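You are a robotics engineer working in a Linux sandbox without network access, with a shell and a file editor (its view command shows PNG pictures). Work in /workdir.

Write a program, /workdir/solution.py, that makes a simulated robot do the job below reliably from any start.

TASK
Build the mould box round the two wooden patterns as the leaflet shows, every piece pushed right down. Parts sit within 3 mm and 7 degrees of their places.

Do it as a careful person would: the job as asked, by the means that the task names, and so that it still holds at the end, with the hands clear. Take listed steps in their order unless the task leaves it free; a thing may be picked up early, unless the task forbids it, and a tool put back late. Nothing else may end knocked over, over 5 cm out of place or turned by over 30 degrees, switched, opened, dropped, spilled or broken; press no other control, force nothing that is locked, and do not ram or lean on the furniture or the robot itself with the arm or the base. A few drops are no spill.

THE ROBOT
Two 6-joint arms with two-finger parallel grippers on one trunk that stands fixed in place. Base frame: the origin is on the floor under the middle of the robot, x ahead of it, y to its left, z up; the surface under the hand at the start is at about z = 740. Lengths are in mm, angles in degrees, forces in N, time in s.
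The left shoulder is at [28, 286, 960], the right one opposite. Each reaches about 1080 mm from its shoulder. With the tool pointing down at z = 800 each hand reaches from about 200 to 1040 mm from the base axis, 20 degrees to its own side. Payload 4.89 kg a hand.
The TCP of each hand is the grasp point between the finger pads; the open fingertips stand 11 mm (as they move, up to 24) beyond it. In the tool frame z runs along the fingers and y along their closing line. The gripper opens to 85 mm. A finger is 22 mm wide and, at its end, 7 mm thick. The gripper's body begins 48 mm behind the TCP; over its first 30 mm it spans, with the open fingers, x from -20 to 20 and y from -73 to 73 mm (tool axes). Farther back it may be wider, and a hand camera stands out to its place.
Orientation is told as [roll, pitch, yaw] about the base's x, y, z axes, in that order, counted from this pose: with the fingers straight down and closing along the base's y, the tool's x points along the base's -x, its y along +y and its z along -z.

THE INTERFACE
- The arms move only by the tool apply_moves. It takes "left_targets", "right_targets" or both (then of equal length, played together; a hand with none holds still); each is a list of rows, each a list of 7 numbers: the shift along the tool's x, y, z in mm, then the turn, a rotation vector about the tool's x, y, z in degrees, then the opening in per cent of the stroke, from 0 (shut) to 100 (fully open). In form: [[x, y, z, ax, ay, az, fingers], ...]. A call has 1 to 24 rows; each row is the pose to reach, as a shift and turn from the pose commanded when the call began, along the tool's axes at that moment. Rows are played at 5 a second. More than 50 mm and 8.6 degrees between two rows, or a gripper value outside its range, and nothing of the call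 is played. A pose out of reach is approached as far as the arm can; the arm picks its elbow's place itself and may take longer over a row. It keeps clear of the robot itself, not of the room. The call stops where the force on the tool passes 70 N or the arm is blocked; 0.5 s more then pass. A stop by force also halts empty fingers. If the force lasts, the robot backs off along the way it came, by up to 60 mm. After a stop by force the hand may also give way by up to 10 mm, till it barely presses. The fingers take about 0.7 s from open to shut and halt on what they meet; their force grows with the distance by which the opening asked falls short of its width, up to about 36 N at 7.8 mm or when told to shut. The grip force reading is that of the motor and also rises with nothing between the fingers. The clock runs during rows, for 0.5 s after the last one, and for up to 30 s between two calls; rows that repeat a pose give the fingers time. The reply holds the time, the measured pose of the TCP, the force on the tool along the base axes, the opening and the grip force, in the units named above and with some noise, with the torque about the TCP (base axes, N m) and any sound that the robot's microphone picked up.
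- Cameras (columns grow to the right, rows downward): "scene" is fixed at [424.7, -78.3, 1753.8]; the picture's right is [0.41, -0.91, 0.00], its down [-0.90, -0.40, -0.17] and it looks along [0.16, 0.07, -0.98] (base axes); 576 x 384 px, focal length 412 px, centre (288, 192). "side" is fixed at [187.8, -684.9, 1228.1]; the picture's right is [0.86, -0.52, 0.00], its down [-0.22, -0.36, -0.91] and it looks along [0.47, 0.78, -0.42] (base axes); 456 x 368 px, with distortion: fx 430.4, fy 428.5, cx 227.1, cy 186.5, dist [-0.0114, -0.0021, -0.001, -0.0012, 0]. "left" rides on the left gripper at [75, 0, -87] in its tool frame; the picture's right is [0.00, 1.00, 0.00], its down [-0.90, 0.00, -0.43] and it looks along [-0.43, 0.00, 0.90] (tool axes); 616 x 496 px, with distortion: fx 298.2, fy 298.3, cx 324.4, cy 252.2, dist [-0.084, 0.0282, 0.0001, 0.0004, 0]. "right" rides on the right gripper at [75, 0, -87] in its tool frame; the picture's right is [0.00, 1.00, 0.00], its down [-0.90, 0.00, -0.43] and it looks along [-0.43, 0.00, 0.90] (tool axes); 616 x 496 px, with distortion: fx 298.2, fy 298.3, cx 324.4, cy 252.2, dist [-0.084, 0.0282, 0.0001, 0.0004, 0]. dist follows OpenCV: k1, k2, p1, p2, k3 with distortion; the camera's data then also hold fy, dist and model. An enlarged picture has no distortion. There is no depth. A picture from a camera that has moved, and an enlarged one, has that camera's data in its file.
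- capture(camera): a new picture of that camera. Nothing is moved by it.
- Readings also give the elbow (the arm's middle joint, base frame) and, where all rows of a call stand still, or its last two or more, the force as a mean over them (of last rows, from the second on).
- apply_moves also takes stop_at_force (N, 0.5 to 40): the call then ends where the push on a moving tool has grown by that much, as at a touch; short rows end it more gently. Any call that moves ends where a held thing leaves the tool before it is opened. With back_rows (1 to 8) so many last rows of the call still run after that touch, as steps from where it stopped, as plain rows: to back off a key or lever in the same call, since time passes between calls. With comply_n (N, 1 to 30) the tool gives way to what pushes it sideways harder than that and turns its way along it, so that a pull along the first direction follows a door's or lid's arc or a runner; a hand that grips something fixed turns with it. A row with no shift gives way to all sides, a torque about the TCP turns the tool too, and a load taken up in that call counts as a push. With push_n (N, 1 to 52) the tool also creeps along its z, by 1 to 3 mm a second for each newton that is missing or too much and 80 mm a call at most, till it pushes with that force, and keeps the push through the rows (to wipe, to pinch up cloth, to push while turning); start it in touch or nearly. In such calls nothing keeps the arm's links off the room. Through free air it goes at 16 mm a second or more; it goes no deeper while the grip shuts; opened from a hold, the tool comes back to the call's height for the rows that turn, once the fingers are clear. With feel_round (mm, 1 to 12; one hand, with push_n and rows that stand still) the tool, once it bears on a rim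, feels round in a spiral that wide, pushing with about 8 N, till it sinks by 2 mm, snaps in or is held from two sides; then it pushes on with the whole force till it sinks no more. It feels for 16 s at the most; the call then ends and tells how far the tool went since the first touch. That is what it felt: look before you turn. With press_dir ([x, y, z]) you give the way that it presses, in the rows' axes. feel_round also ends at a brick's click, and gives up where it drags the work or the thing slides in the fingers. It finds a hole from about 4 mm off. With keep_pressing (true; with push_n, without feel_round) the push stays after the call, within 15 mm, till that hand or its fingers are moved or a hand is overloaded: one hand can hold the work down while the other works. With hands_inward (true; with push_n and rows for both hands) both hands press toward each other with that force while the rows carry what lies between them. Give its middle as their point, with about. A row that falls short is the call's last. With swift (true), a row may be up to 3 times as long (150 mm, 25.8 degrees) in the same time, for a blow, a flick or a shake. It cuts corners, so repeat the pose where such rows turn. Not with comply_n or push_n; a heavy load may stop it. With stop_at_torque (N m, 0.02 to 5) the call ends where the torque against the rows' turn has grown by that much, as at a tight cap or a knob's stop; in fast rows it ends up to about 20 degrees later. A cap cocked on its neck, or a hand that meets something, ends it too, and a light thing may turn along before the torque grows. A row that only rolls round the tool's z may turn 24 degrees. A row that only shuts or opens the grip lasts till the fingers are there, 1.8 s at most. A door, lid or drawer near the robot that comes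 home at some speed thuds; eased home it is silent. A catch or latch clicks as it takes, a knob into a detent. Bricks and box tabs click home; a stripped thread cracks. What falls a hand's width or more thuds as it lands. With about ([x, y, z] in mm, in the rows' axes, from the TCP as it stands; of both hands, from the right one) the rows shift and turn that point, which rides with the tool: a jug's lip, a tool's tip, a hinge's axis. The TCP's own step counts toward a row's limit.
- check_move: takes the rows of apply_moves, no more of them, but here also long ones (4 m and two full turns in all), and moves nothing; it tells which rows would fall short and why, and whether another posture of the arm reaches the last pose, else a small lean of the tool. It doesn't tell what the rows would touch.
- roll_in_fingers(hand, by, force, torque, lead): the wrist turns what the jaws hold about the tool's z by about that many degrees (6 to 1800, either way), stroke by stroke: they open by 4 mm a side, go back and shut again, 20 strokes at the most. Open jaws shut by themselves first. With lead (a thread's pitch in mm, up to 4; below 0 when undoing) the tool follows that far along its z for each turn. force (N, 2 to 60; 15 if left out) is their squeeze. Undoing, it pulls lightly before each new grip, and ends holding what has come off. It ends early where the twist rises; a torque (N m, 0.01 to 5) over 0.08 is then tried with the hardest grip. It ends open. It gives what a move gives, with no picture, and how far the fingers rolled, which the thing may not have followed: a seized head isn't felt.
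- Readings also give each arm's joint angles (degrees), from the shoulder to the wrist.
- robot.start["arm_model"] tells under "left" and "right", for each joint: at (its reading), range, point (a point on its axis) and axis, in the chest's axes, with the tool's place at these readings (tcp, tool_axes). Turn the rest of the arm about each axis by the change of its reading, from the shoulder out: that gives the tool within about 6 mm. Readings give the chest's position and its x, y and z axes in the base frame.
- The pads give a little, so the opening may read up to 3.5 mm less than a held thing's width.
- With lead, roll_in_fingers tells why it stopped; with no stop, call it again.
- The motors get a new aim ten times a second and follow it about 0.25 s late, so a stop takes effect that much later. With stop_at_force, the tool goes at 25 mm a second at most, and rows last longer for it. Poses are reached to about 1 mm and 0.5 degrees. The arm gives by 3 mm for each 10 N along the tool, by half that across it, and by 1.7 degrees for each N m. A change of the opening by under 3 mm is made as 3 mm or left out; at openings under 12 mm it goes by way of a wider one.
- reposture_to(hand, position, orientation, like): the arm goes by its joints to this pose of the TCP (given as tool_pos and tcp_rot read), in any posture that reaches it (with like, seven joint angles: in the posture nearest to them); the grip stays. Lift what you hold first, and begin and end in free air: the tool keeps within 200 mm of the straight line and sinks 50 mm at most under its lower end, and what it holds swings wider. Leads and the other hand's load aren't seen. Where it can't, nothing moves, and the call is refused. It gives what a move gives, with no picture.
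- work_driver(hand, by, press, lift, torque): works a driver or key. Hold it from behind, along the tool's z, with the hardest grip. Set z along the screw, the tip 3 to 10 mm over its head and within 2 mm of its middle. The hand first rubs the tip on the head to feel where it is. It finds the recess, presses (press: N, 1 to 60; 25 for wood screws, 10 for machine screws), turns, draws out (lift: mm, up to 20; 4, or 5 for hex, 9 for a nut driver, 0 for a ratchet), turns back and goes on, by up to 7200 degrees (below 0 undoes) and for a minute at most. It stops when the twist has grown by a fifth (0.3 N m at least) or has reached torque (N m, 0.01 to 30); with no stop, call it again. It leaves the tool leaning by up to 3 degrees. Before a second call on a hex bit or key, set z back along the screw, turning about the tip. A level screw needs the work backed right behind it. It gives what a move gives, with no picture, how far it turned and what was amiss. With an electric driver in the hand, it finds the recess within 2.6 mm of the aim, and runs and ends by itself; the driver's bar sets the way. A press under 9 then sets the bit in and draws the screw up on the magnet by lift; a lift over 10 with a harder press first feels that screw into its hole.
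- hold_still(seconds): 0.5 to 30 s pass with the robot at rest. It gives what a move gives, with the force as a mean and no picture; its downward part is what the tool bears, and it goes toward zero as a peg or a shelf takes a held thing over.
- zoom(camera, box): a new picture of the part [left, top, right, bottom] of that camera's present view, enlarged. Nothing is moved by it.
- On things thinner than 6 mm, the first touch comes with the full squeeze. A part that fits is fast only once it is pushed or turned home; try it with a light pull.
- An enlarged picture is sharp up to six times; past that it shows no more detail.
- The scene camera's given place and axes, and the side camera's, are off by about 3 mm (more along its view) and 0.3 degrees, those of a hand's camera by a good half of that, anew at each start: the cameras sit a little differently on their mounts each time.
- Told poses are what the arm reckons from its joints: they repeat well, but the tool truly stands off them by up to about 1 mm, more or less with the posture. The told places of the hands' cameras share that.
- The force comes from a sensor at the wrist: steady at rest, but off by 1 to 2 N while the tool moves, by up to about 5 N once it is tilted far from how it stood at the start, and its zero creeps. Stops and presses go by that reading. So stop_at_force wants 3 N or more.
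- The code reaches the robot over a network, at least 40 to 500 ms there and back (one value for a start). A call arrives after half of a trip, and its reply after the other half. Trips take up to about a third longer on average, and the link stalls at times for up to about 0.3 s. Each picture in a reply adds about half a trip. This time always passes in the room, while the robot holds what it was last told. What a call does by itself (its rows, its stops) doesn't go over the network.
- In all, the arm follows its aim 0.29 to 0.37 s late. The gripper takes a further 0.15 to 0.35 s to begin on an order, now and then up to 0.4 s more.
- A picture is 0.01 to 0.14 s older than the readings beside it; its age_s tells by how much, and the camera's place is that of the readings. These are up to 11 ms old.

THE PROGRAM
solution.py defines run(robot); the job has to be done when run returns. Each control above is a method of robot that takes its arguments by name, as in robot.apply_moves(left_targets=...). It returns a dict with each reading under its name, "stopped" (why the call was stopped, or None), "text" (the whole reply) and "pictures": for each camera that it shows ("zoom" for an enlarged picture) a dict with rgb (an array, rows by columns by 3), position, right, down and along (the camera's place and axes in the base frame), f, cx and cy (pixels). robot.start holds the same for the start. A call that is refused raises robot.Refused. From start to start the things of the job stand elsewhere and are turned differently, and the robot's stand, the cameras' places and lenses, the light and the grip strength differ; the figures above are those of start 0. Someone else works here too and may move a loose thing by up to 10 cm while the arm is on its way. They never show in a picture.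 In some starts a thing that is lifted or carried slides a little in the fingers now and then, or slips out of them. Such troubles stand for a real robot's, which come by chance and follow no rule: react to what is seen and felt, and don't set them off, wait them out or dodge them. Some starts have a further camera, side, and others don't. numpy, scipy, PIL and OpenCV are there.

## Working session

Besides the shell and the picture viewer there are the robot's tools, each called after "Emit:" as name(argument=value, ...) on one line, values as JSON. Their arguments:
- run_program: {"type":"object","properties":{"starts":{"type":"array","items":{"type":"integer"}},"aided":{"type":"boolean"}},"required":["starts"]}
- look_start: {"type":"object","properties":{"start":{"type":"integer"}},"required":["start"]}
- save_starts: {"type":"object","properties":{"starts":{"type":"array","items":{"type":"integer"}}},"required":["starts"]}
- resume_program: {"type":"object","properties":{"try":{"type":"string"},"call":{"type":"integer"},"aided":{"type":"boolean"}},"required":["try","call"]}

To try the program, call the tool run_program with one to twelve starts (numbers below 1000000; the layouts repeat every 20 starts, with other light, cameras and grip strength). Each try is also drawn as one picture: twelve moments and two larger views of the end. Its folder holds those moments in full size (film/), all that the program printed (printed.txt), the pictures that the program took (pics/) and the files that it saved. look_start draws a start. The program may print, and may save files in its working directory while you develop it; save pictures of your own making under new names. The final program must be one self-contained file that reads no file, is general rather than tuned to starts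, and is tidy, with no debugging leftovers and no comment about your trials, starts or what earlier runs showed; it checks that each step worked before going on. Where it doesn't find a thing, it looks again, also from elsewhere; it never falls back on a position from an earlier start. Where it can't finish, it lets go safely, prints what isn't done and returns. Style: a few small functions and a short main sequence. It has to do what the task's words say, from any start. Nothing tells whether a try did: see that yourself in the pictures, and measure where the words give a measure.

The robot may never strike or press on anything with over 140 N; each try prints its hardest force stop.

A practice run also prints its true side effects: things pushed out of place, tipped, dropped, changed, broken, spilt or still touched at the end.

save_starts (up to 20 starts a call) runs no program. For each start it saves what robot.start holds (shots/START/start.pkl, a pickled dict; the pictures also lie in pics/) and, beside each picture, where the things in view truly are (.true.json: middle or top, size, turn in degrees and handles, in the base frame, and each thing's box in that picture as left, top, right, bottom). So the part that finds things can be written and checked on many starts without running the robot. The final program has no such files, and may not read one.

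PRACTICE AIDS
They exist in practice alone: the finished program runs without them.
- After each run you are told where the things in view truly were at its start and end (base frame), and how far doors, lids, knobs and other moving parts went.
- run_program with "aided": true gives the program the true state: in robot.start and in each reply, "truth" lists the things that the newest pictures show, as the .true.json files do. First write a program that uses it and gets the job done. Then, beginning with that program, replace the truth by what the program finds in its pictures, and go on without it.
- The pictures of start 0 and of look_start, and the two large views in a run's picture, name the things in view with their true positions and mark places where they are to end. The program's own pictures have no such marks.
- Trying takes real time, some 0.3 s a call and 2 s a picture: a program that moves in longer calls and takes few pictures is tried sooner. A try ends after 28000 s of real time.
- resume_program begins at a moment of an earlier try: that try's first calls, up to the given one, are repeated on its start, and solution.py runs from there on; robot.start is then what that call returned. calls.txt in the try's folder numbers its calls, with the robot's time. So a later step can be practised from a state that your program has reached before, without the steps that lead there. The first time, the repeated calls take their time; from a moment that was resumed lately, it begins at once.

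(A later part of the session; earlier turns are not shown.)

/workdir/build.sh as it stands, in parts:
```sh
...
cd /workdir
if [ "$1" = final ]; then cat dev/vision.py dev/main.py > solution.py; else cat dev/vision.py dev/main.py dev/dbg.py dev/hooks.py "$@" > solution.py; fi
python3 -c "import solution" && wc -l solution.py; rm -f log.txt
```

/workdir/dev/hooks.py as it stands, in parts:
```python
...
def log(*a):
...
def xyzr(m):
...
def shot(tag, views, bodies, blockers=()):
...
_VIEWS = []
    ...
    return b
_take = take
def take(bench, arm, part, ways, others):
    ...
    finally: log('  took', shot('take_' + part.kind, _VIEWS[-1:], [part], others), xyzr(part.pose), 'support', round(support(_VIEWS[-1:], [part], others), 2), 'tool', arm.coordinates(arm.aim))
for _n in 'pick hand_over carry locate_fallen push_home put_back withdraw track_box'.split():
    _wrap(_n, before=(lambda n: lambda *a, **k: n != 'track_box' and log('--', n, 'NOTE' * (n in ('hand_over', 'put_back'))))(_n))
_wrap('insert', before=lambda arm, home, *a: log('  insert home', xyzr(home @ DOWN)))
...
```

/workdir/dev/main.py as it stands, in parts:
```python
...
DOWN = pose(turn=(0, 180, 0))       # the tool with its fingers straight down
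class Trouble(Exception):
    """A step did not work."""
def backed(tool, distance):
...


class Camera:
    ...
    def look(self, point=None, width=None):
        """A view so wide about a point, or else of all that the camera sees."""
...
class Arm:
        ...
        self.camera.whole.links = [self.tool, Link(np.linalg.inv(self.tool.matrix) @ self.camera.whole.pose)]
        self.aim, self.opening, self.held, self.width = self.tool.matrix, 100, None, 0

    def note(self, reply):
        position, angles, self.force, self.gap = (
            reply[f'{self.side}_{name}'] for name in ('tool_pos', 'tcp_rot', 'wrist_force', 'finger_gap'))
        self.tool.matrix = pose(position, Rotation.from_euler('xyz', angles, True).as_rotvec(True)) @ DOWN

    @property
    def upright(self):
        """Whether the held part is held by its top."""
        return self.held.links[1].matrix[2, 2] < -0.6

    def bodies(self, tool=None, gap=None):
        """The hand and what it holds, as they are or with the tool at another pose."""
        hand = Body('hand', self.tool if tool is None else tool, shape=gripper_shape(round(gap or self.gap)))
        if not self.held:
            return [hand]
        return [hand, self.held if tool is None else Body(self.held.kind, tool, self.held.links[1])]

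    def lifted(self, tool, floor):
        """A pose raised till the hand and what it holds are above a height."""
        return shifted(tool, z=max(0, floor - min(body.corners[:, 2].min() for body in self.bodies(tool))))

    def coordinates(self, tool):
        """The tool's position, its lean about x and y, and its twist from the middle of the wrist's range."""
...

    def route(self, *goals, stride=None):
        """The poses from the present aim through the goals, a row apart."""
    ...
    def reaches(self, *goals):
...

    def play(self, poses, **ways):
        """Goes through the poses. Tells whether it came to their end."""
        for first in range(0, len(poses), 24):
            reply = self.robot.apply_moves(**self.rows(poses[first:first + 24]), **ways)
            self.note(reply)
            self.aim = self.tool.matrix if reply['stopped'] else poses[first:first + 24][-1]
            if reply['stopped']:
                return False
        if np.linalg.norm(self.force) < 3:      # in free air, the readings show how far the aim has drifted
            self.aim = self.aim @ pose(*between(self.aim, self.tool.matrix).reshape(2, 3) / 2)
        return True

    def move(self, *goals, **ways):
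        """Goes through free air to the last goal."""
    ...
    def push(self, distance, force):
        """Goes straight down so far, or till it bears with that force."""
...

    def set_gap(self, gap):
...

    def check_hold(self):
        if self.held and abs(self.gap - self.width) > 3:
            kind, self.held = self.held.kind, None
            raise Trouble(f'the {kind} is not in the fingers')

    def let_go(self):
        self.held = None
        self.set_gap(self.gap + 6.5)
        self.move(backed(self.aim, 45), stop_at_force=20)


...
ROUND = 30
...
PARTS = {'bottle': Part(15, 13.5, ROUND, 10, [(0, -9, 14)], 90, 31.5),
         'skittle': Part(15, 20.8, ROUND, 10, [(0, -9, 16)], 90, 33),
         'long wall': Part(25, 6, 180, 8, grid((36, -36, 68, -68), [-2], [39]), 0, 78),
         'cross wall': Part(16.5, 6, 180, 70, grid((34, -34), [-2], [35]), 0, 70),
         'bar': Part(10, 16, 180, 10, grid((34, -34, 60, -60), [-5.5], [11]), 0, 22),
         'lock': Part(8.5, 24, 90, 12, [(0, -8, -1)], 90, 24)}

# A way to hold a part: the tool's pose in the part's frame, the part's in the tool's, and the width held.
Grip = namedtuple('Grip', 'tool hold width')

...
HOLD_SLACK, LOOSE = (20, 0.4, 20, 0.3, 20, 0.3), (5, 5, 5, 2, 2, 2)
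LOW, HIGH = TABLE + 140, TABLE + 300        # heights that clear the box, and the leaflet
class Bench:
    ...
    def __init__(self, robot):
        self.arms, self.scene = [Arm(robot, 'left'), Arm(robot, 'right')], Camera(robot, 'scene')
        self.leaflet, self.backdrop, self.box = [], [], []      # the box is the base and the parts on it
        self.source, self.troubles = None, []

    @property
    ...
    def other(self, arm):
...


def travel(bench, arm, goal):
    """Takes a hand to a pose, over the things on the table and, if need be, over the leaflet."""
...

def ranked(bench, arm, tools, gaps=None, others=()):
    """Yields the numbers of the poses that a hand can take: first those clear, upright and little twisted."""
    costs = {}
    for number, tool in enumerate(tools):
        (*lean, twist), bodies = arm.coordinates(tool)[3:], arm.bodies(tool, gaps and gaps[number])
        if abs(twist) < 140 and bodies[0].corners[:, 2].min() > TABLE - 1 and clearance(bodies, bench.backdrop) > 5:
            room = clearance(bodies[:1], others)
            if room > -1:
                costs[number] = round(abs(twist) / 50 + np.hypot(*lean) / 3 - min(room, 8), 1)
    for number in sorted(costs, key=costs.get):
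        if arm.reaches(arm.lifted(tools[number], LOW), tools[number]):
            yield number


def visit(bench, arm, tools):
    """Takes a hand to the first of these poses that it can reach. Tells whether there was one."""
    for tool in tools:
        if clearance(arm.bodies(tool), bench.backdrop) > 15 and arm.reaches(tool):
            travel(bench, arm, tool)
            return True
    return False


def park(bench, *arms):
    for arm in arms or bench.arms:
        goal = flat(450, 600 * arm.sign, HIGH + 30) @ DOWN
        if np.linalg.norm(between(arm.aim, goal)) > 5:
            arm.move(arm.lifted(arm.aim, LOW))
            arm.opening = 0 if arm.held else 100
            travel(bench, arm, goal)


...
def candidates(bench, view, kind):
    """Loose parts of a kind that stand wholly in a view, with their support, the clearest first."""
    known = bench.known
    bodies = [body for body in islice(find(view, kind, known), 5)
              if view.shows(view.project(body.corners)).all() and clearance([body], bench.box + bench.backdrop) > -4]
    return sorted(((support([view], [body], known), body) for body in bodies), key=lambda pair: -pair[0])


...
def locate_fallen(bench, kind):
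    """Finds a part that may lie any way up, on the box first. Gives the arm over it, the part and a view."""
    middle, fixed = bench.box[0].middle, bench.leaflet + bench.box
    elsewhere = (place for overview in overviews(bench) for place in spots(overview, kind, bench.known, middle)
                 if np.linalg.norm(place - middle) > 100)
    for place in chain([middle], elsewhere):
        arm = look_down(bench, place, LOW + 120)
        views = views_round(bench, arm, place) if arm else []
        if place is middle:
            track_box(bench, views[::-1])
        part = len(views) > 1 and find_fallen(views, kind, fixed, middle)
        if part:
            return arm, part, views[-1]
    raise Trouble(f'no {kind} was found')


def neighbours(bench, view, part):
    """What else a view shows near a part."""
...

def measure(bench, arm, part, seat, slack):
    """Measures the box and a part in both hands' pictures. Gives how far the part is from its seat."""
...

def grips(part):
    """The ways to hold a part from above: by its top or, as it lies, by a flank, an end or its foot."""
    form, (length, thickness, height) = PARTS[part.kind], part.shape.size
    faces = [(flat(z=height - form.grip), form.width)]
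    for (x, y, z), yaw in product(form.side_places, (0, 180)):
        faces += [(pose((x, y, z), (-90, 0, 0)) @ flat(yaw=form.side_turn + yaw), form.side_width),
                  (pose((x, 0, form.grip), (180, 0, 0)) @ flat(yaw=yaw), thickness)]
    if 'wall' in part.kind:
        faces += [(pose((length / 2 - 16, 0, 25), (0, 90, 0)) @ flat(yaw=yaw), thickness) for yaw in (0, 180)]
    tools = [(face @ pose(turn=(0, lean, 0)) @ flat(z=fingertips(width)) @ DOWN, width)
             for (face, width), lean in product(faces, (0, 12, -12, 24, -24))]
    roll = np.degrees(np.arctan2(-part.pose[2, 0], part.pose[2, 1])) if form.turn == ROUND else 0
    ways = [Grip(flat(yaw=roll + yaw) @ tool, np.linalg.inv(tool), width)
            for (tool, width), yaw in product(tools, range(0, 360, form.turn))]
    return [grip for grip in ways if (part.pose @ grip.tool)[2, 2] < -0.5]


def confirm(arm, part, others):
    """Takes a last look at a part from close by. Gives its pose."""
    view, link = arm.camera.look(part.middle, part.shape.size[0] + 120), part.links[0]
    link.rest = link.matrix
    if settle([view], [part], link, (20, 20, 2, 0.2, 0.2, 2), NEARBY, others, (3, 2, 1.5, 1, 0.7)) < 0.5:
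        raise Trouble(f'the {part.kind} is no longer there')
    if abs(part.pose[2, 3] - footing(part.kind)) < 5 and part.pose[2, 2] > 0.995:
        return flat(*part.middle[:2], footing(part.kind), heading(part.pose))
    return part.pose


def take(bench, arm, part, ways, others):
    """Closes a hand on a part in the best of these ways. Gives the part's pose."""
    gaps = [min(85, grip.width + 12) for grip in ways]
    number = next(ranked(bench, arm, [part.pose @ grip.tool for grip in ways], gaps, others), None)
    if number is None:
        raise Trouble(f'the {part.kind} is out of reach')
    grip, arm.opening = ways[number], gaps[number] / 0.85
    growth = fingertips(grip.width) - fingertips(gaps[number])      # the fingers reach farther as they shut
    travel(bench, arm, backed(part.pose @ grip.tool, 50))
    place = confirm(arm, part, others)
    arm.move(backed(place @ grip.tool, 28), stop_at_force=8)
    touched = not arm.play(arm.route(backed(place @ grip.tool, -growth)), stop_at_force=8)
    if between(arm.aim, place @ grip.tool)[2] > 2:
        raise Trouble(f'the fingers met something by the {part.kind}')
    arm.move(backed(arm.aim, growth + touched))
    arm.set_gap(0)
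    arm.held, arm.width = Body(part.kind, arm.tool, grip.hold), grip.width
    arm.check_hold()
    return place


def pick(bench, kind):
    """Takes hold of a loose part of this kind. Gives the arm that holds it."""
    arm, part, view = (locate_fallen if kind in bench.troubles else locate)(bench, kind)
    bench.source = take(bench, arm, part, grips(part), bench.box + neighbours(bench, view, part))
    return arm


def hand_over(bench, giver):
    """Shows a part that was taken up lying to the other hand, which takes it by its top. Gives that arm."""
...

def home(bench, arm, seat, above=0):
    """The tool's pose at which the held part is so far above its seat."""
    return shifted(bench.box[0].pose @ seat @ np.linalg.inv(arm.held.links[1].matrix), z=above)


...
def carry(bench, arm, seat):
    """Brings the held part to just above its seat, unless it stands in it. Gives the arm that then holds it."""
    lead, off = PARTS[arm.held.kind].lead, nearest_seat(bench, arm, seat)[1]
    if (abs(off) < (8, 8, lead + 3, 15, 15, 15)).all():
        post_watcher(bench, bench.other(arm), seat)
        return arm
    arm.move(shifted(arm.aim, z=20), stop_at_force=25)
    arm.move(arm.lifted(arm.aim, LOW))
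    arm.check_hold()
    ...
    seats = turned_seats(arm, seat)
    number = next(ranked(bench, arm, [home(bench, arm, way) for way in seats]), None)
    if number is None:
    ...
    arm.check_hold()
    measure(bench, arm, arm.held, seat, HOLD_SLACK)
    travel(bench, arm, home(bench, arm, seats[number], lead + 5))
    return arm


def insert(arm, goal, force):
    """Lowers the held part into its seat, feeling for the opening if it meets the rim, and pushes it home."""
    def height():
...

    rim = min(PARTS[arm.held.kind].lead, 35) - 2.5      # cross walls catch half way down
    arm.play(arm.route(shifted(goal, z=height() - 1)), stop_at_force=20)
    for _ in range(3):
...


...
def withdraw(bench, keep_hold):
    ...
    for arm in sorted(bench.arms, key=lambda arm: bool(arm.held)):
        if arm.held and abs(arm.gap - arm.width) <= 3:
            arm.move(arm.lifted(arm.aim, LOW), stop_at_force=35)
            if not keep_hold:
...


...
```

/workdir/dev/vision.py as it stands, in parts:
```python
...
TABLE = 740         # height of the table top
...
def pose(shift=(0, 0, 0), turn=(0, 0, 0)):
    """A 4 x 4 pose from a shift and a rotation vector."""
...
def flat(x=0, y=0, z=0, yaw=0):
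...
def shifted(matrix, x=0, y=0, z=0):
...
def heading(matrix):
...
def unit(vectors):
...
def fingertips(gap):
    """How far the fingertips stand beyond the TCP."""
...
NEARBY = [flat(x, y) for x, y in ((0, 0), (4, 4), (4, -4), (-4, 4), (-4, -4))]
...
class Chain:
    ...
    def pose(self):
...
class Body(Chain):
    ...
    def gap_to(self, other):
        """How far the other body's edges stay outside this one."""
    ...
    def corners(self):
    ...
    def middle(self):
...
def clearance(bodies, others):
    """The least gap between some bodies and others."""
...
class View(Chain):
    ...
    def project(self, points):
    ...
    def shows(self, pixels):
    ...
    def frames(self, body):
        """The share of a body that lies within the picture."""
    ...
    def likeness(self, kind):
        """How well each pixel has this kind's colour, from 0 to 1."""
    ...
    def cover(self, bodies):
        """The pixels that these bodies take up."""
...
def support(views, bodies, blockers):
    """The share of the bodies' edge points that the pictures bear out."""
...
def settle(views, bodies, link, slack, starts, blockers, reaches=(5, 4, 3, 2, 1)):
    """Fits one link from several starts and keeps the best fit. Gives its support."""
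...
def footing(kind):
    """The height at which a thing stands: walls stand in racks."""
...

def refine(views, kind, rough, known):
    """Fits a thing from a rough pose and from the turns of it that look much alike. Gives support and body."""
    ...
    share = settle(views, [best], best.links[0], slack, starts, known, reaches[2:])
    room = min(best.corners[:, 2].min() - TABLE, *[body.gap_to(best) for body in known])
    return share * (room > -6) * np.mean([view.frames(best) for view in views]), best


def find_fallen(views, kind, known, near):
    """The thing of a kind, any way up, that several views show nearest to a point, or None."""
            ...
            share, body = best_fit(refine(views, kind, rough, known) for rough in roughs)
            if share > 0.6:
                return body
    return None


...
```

```bash
cd /workdir && python3 - <<'E'
s=open('dev/main.py').read()
def rep(a,b):
    global s
    assert s.count(a)==1,(s.count(a),a)
    s=s.replace(a,b)
def between(a,b,new):
    global s
    i=s.index(a); j=s.index(b,i); s=s[:i]+new+s[j:]
rep('''            self.aim = self.tool.matrix if reply['stopped'] else poses[first:first + 24][-1]
''','''            short = reply['stopped'] or 'out of reach' in reply['text']
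            self.aim = self.tool.matrix if short else poses[first:first + 24][-1]
''')
rep('''    def check_hold(self):
        if self.held and abs(self.gap - self.width) > 3:
''','''    @property
    def holding(self):
        return self.held and abs(self.gap - self.width) < 4.5

    def check_hold(self):
        if self.held and not self.holding:
''')
rep('''        self.move(backed(self.aim, 45), stop_at_force=20)
''','''        self.play(self.route(backed(self.aim, 45)), stop_at_force=20)
''')
rep('''# A way to hold a part: the tool's pose in the part's frame, the part's in the tool's, and the width held.
Grip = namedtuple('Grip', 'tool hold width')''','''# A way to hold a part: the tool's pose in the part's frame, the part's in the tool's, the width held,
# and how much shallower the grip may turn out.
Grip = namedtuple('Grip', 'tool hold width spare')''')
rep('''        self.source, self.troubles = None, []
''','''        self.source, self.troubles, self.snags = None, [], []   # snags are poses where the fingers met something
''')
between('def ranked(','def visit(','''def ranked(bench, arm, tools, gaps=None, others=()):
    """Yields the numbers of the poses that a hand can take: first those clear, upright and little twisted."""
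    costs = {}
    for number, tool in enumerate(tools):
        (*lean, twist), bodies = arm.coordinates(tool)[3:], arm.bodies(tool, gaps and gaps[number])
        if abs(twist) < 140 and bodies[0].corners[:, 2].min() > TABLE - 1 and clearance(bodies, bench.backdrop) > 5:
            room = clearance(bodies[:1], others)
            snags = sum(np.linalg.norm(between(tool, snag)[:3]) < 12 for snag in bench.snags)
            if room > -1 and snags < 2:
                costs[number] = round(abs(twist) / 50 + np.hypot(*lean) / 3 - min(room, 8) + 20 * snags, 1)
    for number in sorted(costs, key=costs.get):
        near = backed(tools[number], 0 if arm.held else 50)
        if arm.reaches(arm.lifted(near, LOW), near, tools[number]):
            yield number


''')
rep('''            arm.move(arm.lifted(arm.aim, LOW))
            arm.opening = 0 if arm.held else 100''','''            arm.play(arm.route(arm.lifted(arm.aim, LOW)))
            arm.opening = 0 if arm.held else 100''')
rep('''              if view.shows(view.project(body.corners)).all() and clearance''','''              if view.frames(body) == 1 and clearance''')
between('def grips(','def confirm(','''def grips(part):
    """The ways to hold a part from above: by its top or, as it lies, by a flank, an end or its foot."""
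    form, (length, thickness, height) = PARTS[part.kind], part.shape.size
    top = flat(z=height - form.grip)
    faces = [(top, form.width, max(form.grip - 9, 2))]
    for (x, y, z), yaw in product(form.side_places, (0, 180)):
        faces += [(pose((x, y, z), (-90, 0, 0)) @ flat(yaw=form.side_turn + yaw), form.side_width, 2),
                  (pose((x, 0, form.grip), (180, 0, 0)) @ flat(yaw=yaw), thickness, 2)]
    if 'wall' in part.kind:
        faces += [(pose((length / 2 - 16, 0, 25), (0, 90, 0)) @ flat(yaw=yaw), thickness, 5) for yaw in (0, 180)]
    if form.turn == ROUND:
        faces += [(top @ pose((0, 0, 7), (0, lean, 0)) @ flat(z=-9), form.width, 2) for lean in (24, -24)]
    tools = [(face @ pose(turn=(0, lean, 0)) @ flat(z=fingertips(width)) @ DOWN, width, spare)
             for (face, width, spare), lean in product(faces, (0, 12, -12, 24, -24))]
    roll = np.degrees(np.arctan2(-part.pose[2, 1], -part.pose[2, 0])) if form.turn == ROUND else 0
    ways = [Grip(flat(yaw=roll + yaw) @ tool, np.linalg.inv(tool), width, spare)
            for (tool, width, spare), yaw in product(tools, range(0, 360, form.turn))]
    return [grip for grip in ways if (part.pose @ grip.tool)[2, 2] < -0.5]


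''')
between('def confirm(','def home(','''def confirm(arm, part, others):
    """Takes a last look at a part from close by. Gives its pose, or None if it does not show there."""
    view, link = arm.camera.look(part.middle, part.shape.size[0] + 120), part.links[0]
    link.rest = link.matrix
    if settle([view], [part], link, (20, 20, 2, 0.2, 0.2, 2), NEARBY, others, (3, 2, 1.5, 1, 0.7)) < 0.5:
        return None
    if abs(part.pose[2, 3] - footing(part.kind)) < 5 and part.pose[2, 2] > 0.995:
        return flat(*part.middle[:2], footing(part.kind), heading(part.pose))
    return part.pose


def open_gap(grip):
    return min(85, grip.width + 12)


def choose_grip(bench, arm, part, ways, others):
    """The best of these ways for a hand to take a part, or None if it can take none."""
    tools, gaps = [part.pose @ grip.tool for grip in ways], [open_gap(grip) for grip in ways]
    return next((ways[number] for number in ranked(bench, arm, tools, gaps, others)), None)


def approach(bench, arm, part, grip, distance):
    arm.opening = open_gap(grip) / 0.85
    travel(bench, arm, backed(part.pose @ grip.tool, distance))


def take(bench, arm, kind, place, grip):
    """Closes a hand on a part that it stands in front of."""
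    tool, growth = place @ grip.tool, fingertips(grip.width) - fingertips(open_gap(grip))
    arm.move(backed(tool, 28), stop_at_force=8)
    touched = not arm.play(arm.route(backed(tool, -growth)), stop_at_force=8)     # as deep as shut fingers reach
    if between(arm.aim, tool)[2] > grip.spare:
        bench.snags.append(tool)
        raise Trouble(f'the fingers met something by the {kind}')
    arm.move(backed(arm.aim, growth + touched))
    arm.set_gap(0)
    arm.held, arm.width = Body(kind, arm.tool, flat(z=between(arm.aim, tool)[2]) @ grip.hold), grip.width
    arm.check_hold()


def draw_out(bench, arm, part, others):
    """Slides a part that is too hemmed in for a grip towards free space, under the shut fingers."""
    def room(step):
        return sum(min(clearance([Body(part.kind, step @ part.pose)], [body]), 30) for body in others + bench.leaflet)

    step = max((flat(*45 * flat(yaw=yaw)[:2, 0]) for yaw in range(0, 360, 20)), key=room)
    tools = [flat(*part.middle, yaw) @ flat(z=fingertips(0) + part.shape.size[1] / 2) @ DOWN
             for yaw in range(0, 360, 30)]
    number = next(ranked(bench, arm, tools, [1] * len(tools), others), None)
    if number is None:
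        raise Trouble(f'the {part.kind} is out of reach')
    arm.opening = 0
    travel(bench, arm, shifted(tools[number], z=35))
    arm.push(40, 4)
    arm.play(arm.route(step @ arm.aim, stride=3), push_n=5, stop_at_force=15)
    arm.let_go()


def pick(bench, kind):
    """Takes hold of a loose part of this kind. Gives the arm that holds it."""
    arm, part, view = (locate_fallen if kind in bench.troubles else locate)(bench, kind)
    others = bench.box + neighbours(bench, view, part)
    grip = choose_grip(bench, arm, part, grips(part), others)
    if not grip:
        draw_out(bench, arm, part, others)
        raise Trouble(f'the {kind} had to be drawn clear')
    approach(bench, arm, part, grip, 50)
    bench.source = confirm(arm, part, others)
    if bench.source is None:
        raise Trouble(f'the {kind} is no longer there')
    take(bench, arm, kind, bench.source, grip)
    return arm


def hand_over(bench, giver):
    """Shows a part that was taken up lying to the other hand, which takes it by its top. Gives that arm."""
    taker, kind, hold = bench.other(giver), giver.held.kind, giver.held.links[1].matrix
    ways = [grip for grip in grips(Body(kind, np.eye(4)))
            if clearance(taker.bodies(hold @ grip.tool, open_gap(grip)), giver.bodies(np.eye(4))[:1]) > 2]
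    offers = []
    for grip, yaw in product(ways, (0, 30, -30, 60, -60)):
        axis = (hold @ grip.tool)[:3, 2]
        turn = Rotation.align_vectors([(0, giver.sign, 0), (0, 0, -1)], unit(axis + [(0, 0, -1), (1e-3, 0, 1)]))[0]
        tool = flat(430, 0, LOW + 40, yaw) @ pose(turn=turn.as_rotvec(degrees=True))
        offers.append((shifted(giver.lifted(tool, LOW), z=20), grip))
    for number in islice(ranked(bench, giver, [tool for tool, _ in offers]), 12):
        tool, grip = offers[number]
        travel(bench, giver, tool)
        if choose_grip(bench, taker, giver.held, [grip], []):
            approach(bench, taker, giver.held, grip, 110)
            approach(bench, taker, giver.held, grip, 50)
            seen = confirm(taker, Body(kind, giver.held.pose), giver.bodies()[:1])
            take(bench, taker, kind, giver.held.pose if seen is None else seen, grip)
            giver.let_go()
            park(bench, giver)
            return taker
    raise Trouble(f'the {kind} cannot be turned upright')


''')
rep('''[home(bench, arm, way) for way in seats]), None)''','''[home(bench, arm, way) for way in seats], others=bench.box), None)''')
rep('''def insert(arm, goal, force):
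    """Lowers the held part into its seat, feeling for the opening if it meets the rim, and pushes it home."""''','''def insert(arm, goal, above, force):
    """Lines the held part up so far above its seat, lowers it, feeling for the opening, and pushes it home."""''')
rep("shifted(goal, z=height() - 1)","shifted(goal, z=above)")
rep('''    measure(bench, arm, arm.held, seat, HOLD_SLACK)
    for force in (28, 34, 40):
        insert(arm, home(bench, arm, seat), force)
        arm.check_hold()
        if measure(bench, arm, arm.held, seat, HOLD_SLACK) < 1.3:
            break
''','''    off = measure(bench, arm, arm.held, seat, HOLD_SLACK)
    for force in (28, 34, 40):
        insert(arm, home(bench, arm, seat), off, force)
        arm.check_hold()
        off = measure(bench, arm, arm.held, seat, HOLD_SLACK)
        if off < 1.3:
            break
''')
rep("        if arm.held and abs(arm.gap - arm.width) <= 3:\n            arm.move(arm.lifted(arm.aim, LOW), stop_at_force=35)","        if arm.holding:\n            arm.move(arm.lifted(arm.aim, LOW), stop_at_force=35)")
open('dev/main.py','w').write(s)
E
sleep 420; cat /tmp/all0.txt /tmp/all1.txt | wc -l; head -1 /tmp/all0.txt; tail -n 2 /tmp/all0.txt
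```

```text
145
142
122 045 long wall [500. -34. 814.] 148 share 0.31 fill 0.40 ring 0.28 9s
123 015 skittle [581.  39. 781.] 98 share 0.89 fill 0.61 ring 0.00 3s
```

```bash
cd /workdir && sed -i 's/np.arctan2(-part.pose\[2, 1\], -part.pose\[2, 0\])/np.arctan2(-part.pose[2, 0], part.pose[2, 1])/' dev/main.py; sleep 30; cat /tmp/all0.txt /tmp/all1.txt | grep share | awk '{for(i=1;i<=NF;i++) if($i=="share") s=$(i+1); if (s>0.38 && s<0.88) print s, $0}' | sort -k1,1r | cut -d' ' -f2- | sed 's/  */ /g'; echo; cat /tmp/all0.txt /tmp/all1.txt | grep share | awk '{for(i=1;i<=NF;i++) if($i=="share") {s=$(i+1); f=$(i+3)}; if (s>=0.88) printf "%s:%s ", $3, f}'
```

```text
116 112 lock [553. 89. 752.] 1 share 0.87 fill 0.86 ring 0.00 2s
118 060 long wall [608. 204. 786.] 0 share 0.87 fill 0.92 ring 0.00 1s
119 028 skittle [666. 386. 755.] 98 share 0.87 fill 0.90 ring 0.00 3s
123 066 cross wall [ 590. -185. 781.] 0 share 0.87 fill 0.89 ring 0.00 2s
123 066 cross wall [ 590. -185. 781.] 0 share 0.87 fill 0.89 ring 0.00 7s
123 066 cross wall [ 574. -142. 781.] 0 share 0.85 fill 0.84 ring 0.00 6s
115 148 long wall [614. 249. 785.] 0 share 0.84 fill 0.89 ring 0.00 10s
123 077 cross wall [ 592. -185. 781.] 0 share 0.84 fill 0.90 ring 0.00 11s
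115 148 long wall [551. 263. 793.] 29 share 0.80 fill 0.92 ring 0.00 19s
123 043 long wall [552. 260. 768.] 89 share 0.76 fill 0.96 ring 0.07 9s
118 100 cross wall [ 551. -278. 788.] 8 share 0.62 fill 0.91 ring 0.38 11s
118 098 cross wall [ 553. -273. 798.] 9 share 0.61 fill 0.93 ring 0.30 13s
117 007 bottle [591. 217. 770.] 10 share 0.60 fill 0.19 ring 0.04 7s
121 030 long wall [520. 150. 805.] 2 share 0.55 fill 0.96 ring 0.00 5s
114 017 skittle [ 664. -168. 866.] 159 share 0.54 fill 0.01 ring 0.01 12s
114 016 skittle [654. -30. 883.] 164 share 0.53 fill 0.01 ring 0.01 14s
118 088 cross wall [ 551. -277. 789.] 7 share 0.53 fill 0.89 ring 0.36 12s
118 102 cross wall [ 551. -272. 797.] 8 share 0.52 fill 0.89 ring 0.35 11s
120 008 bottle [818. 93. 862.] 64 share 0.52 fill 0.00 ring 0.01 5s
114 015 skittle [649. -38. 876.] 151 share 0.50 fill 0.00 ring 0.01 12s
114 026 skittle [656. -25. 889.] 146 share 0.50 fill 0.01 ring 0.01 13s
118 057 long wall [308. -44. 781.] 162 share 0.50 fill 0.35 ring 0.23 8s
113 014 bottle [708. 100. 865.] 156 share 0.48 fill 0.00 ring 0.03 43s
119 022 skittle [535. 18. 765.] 172 share 0.47 fill 0.07 ring 0.07 6s
114 025 skittle [650. -25. 883.] 18 share 0.46 fill 0.00 ring 0.00 12s
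114 034 skittle [652. -38. 878.] 152 share 0.46 fill 0.00 ring 0.00 13s
115 122 skittle [ 515. -256. 766.] 169 share 0.46 fill 0.07 ring 0.07 7s
113 012 bottle [696. 102. 854.] 119 share 0.45 fill 0.00 ring 0.00 20s
113 012 bottle [725. 163. 823.] 17 share 0.44 fill 0.00 ring 0.00 29s
114 025 skittle [644. -63. 883.] 164 share 0.44 fill 0.01 ring 0.00 24s
119 088 long wall [718. 179. 783.] 175 share 0.43 fill 0.41 ring 0.23 10s
120 010 bottle [686. 222. 779.] 154 share 0.41 fill 0.05 ring 0.03 7s
119 025 skittle [ 602. -155. 768.] 164 share 0.40 fill 0.08 ring 0.05 7s
115 122 skittle [ 514. -212. 768.] 161 share 0.39 fill 0.07 ring 0.04 15s

skittle:0.89 bottle:0.88 bottle:0.78 cross:0.98 long:0.94 long:0.94 long:0.93 long:0.97 bottle:0.83 skittle:0.85 cross:0.96 skittle:0.61 bottle:0.76 long:0.94 cross:0.89 bar:0.90 lock:0.82 lock:0.91 lock:0.89 bottle:0.82 bottle:0.82 skittle:0.86 cross:0.88 bottle:0.93 bottle:0.93 long:0.93 skittle:0.88 long:0.88 cross:0.83 cross:0.83 cross:0.90 cross:0.88 
```

```bash
cd /workdir && python3 - <<'E'
s=open('dev/vision.py').read()
def rep(a,b):
    global s
    assert s.count(a)==1,(s.count(a),a)
    s=s.replace(a,b)
rep('''def refine(views''','''def plausible(views, body, known):
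    """Whether a fitted body is in the pictures, has its colour there, and is not sunk into anything."""
    return (np.mean([view.frames(body) for view in views]) > 0.8
            and np.concatenate([view.likeness(body.kind)[view.cover([body]) > 0] for view in views]).mean() > 0.45
            and min(body.corners[:, 2].min() - TABLE, *[other.gap_to(body) for other in known]) > -6)


def refine(views''')
rep('''    room = min(best.corners[:, 2].min() - TABLE, *[body.gap_to(best) for body in known])
    return share * (room > -6) * np.mean([view.frames(best) for view in views]), best
''','''    return share * plausible(views, best, known), best
''')
rep("            if share > 0.6:\n                return body","            if share > 0.45:\n                return body")
open('dev/vision.py','w').write(s)
s=open('dev/main.py').read()
rep("bench.box[0].middle, bench.leaflet + bench.box","bench.box[0].middle, bench.box + bench.leaflet")
rep("if np.linalg.norm(place - middle) > 100)","if np.linalg.norm(place - middle) > 50)")
rep("find_fallen(views, kind, fixed, middle)","find_fallen(views, kind, fixed, place)")
open('dev/main.py','w').write(s)
s=open('dev/hooks.py').read()
i=s.index('_take = take'); j=s.index('for _n in')
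s=s[:i]+'''_confirm = confirm
def confirm(arm, part, others):
    log('  take', arm.side, xyzr(part.pose), [b.kind for b in others if b.kind != 'base' and len(b.links) < 2])
    try: return _confirm(arm, part, others)
    finally: log('  took', shot('take_' + part.kind, _VIEWS[-1:], [part], others), xyzr(part.pose), 'support', round(support(_VIEWS[-1:], [part], others), 2), 'tool', arm.coordinates(arm.aim))
'''+s[j:]
s=s.replace("'pick hand_over","'take draw_out pick hand_over").replace("('hand_over', 'put_back')","('hand_over', 'put_back', 'draw_out')")
open('dev/hooks.py','w').write(s)
E
echo "_COLLECT, _QUIT, _FIRSTS, _COUNT, _ROWS = True, True, (0, 0, 1, 2, 3, 4, 5, 6), 6, (4, 24)" > dev/cfg.py; ./build.sh dev/drop.py dev/cfg.py; python3 dev/t_views.py 024/118/98 024/115/8 024/112/16 | grep -v rough
```

```text
1302 solution.py
024/118/98 cross wall (array([ 553.5, -272.6,  798.3]), 9) 13.9s
024/115/8 bottle (array([593.2,  11.2, 796.2]), 0) 2.4s
024/112/16 skittle (array([521.2,   5.2, 780.1]), 98) 2.7s
```

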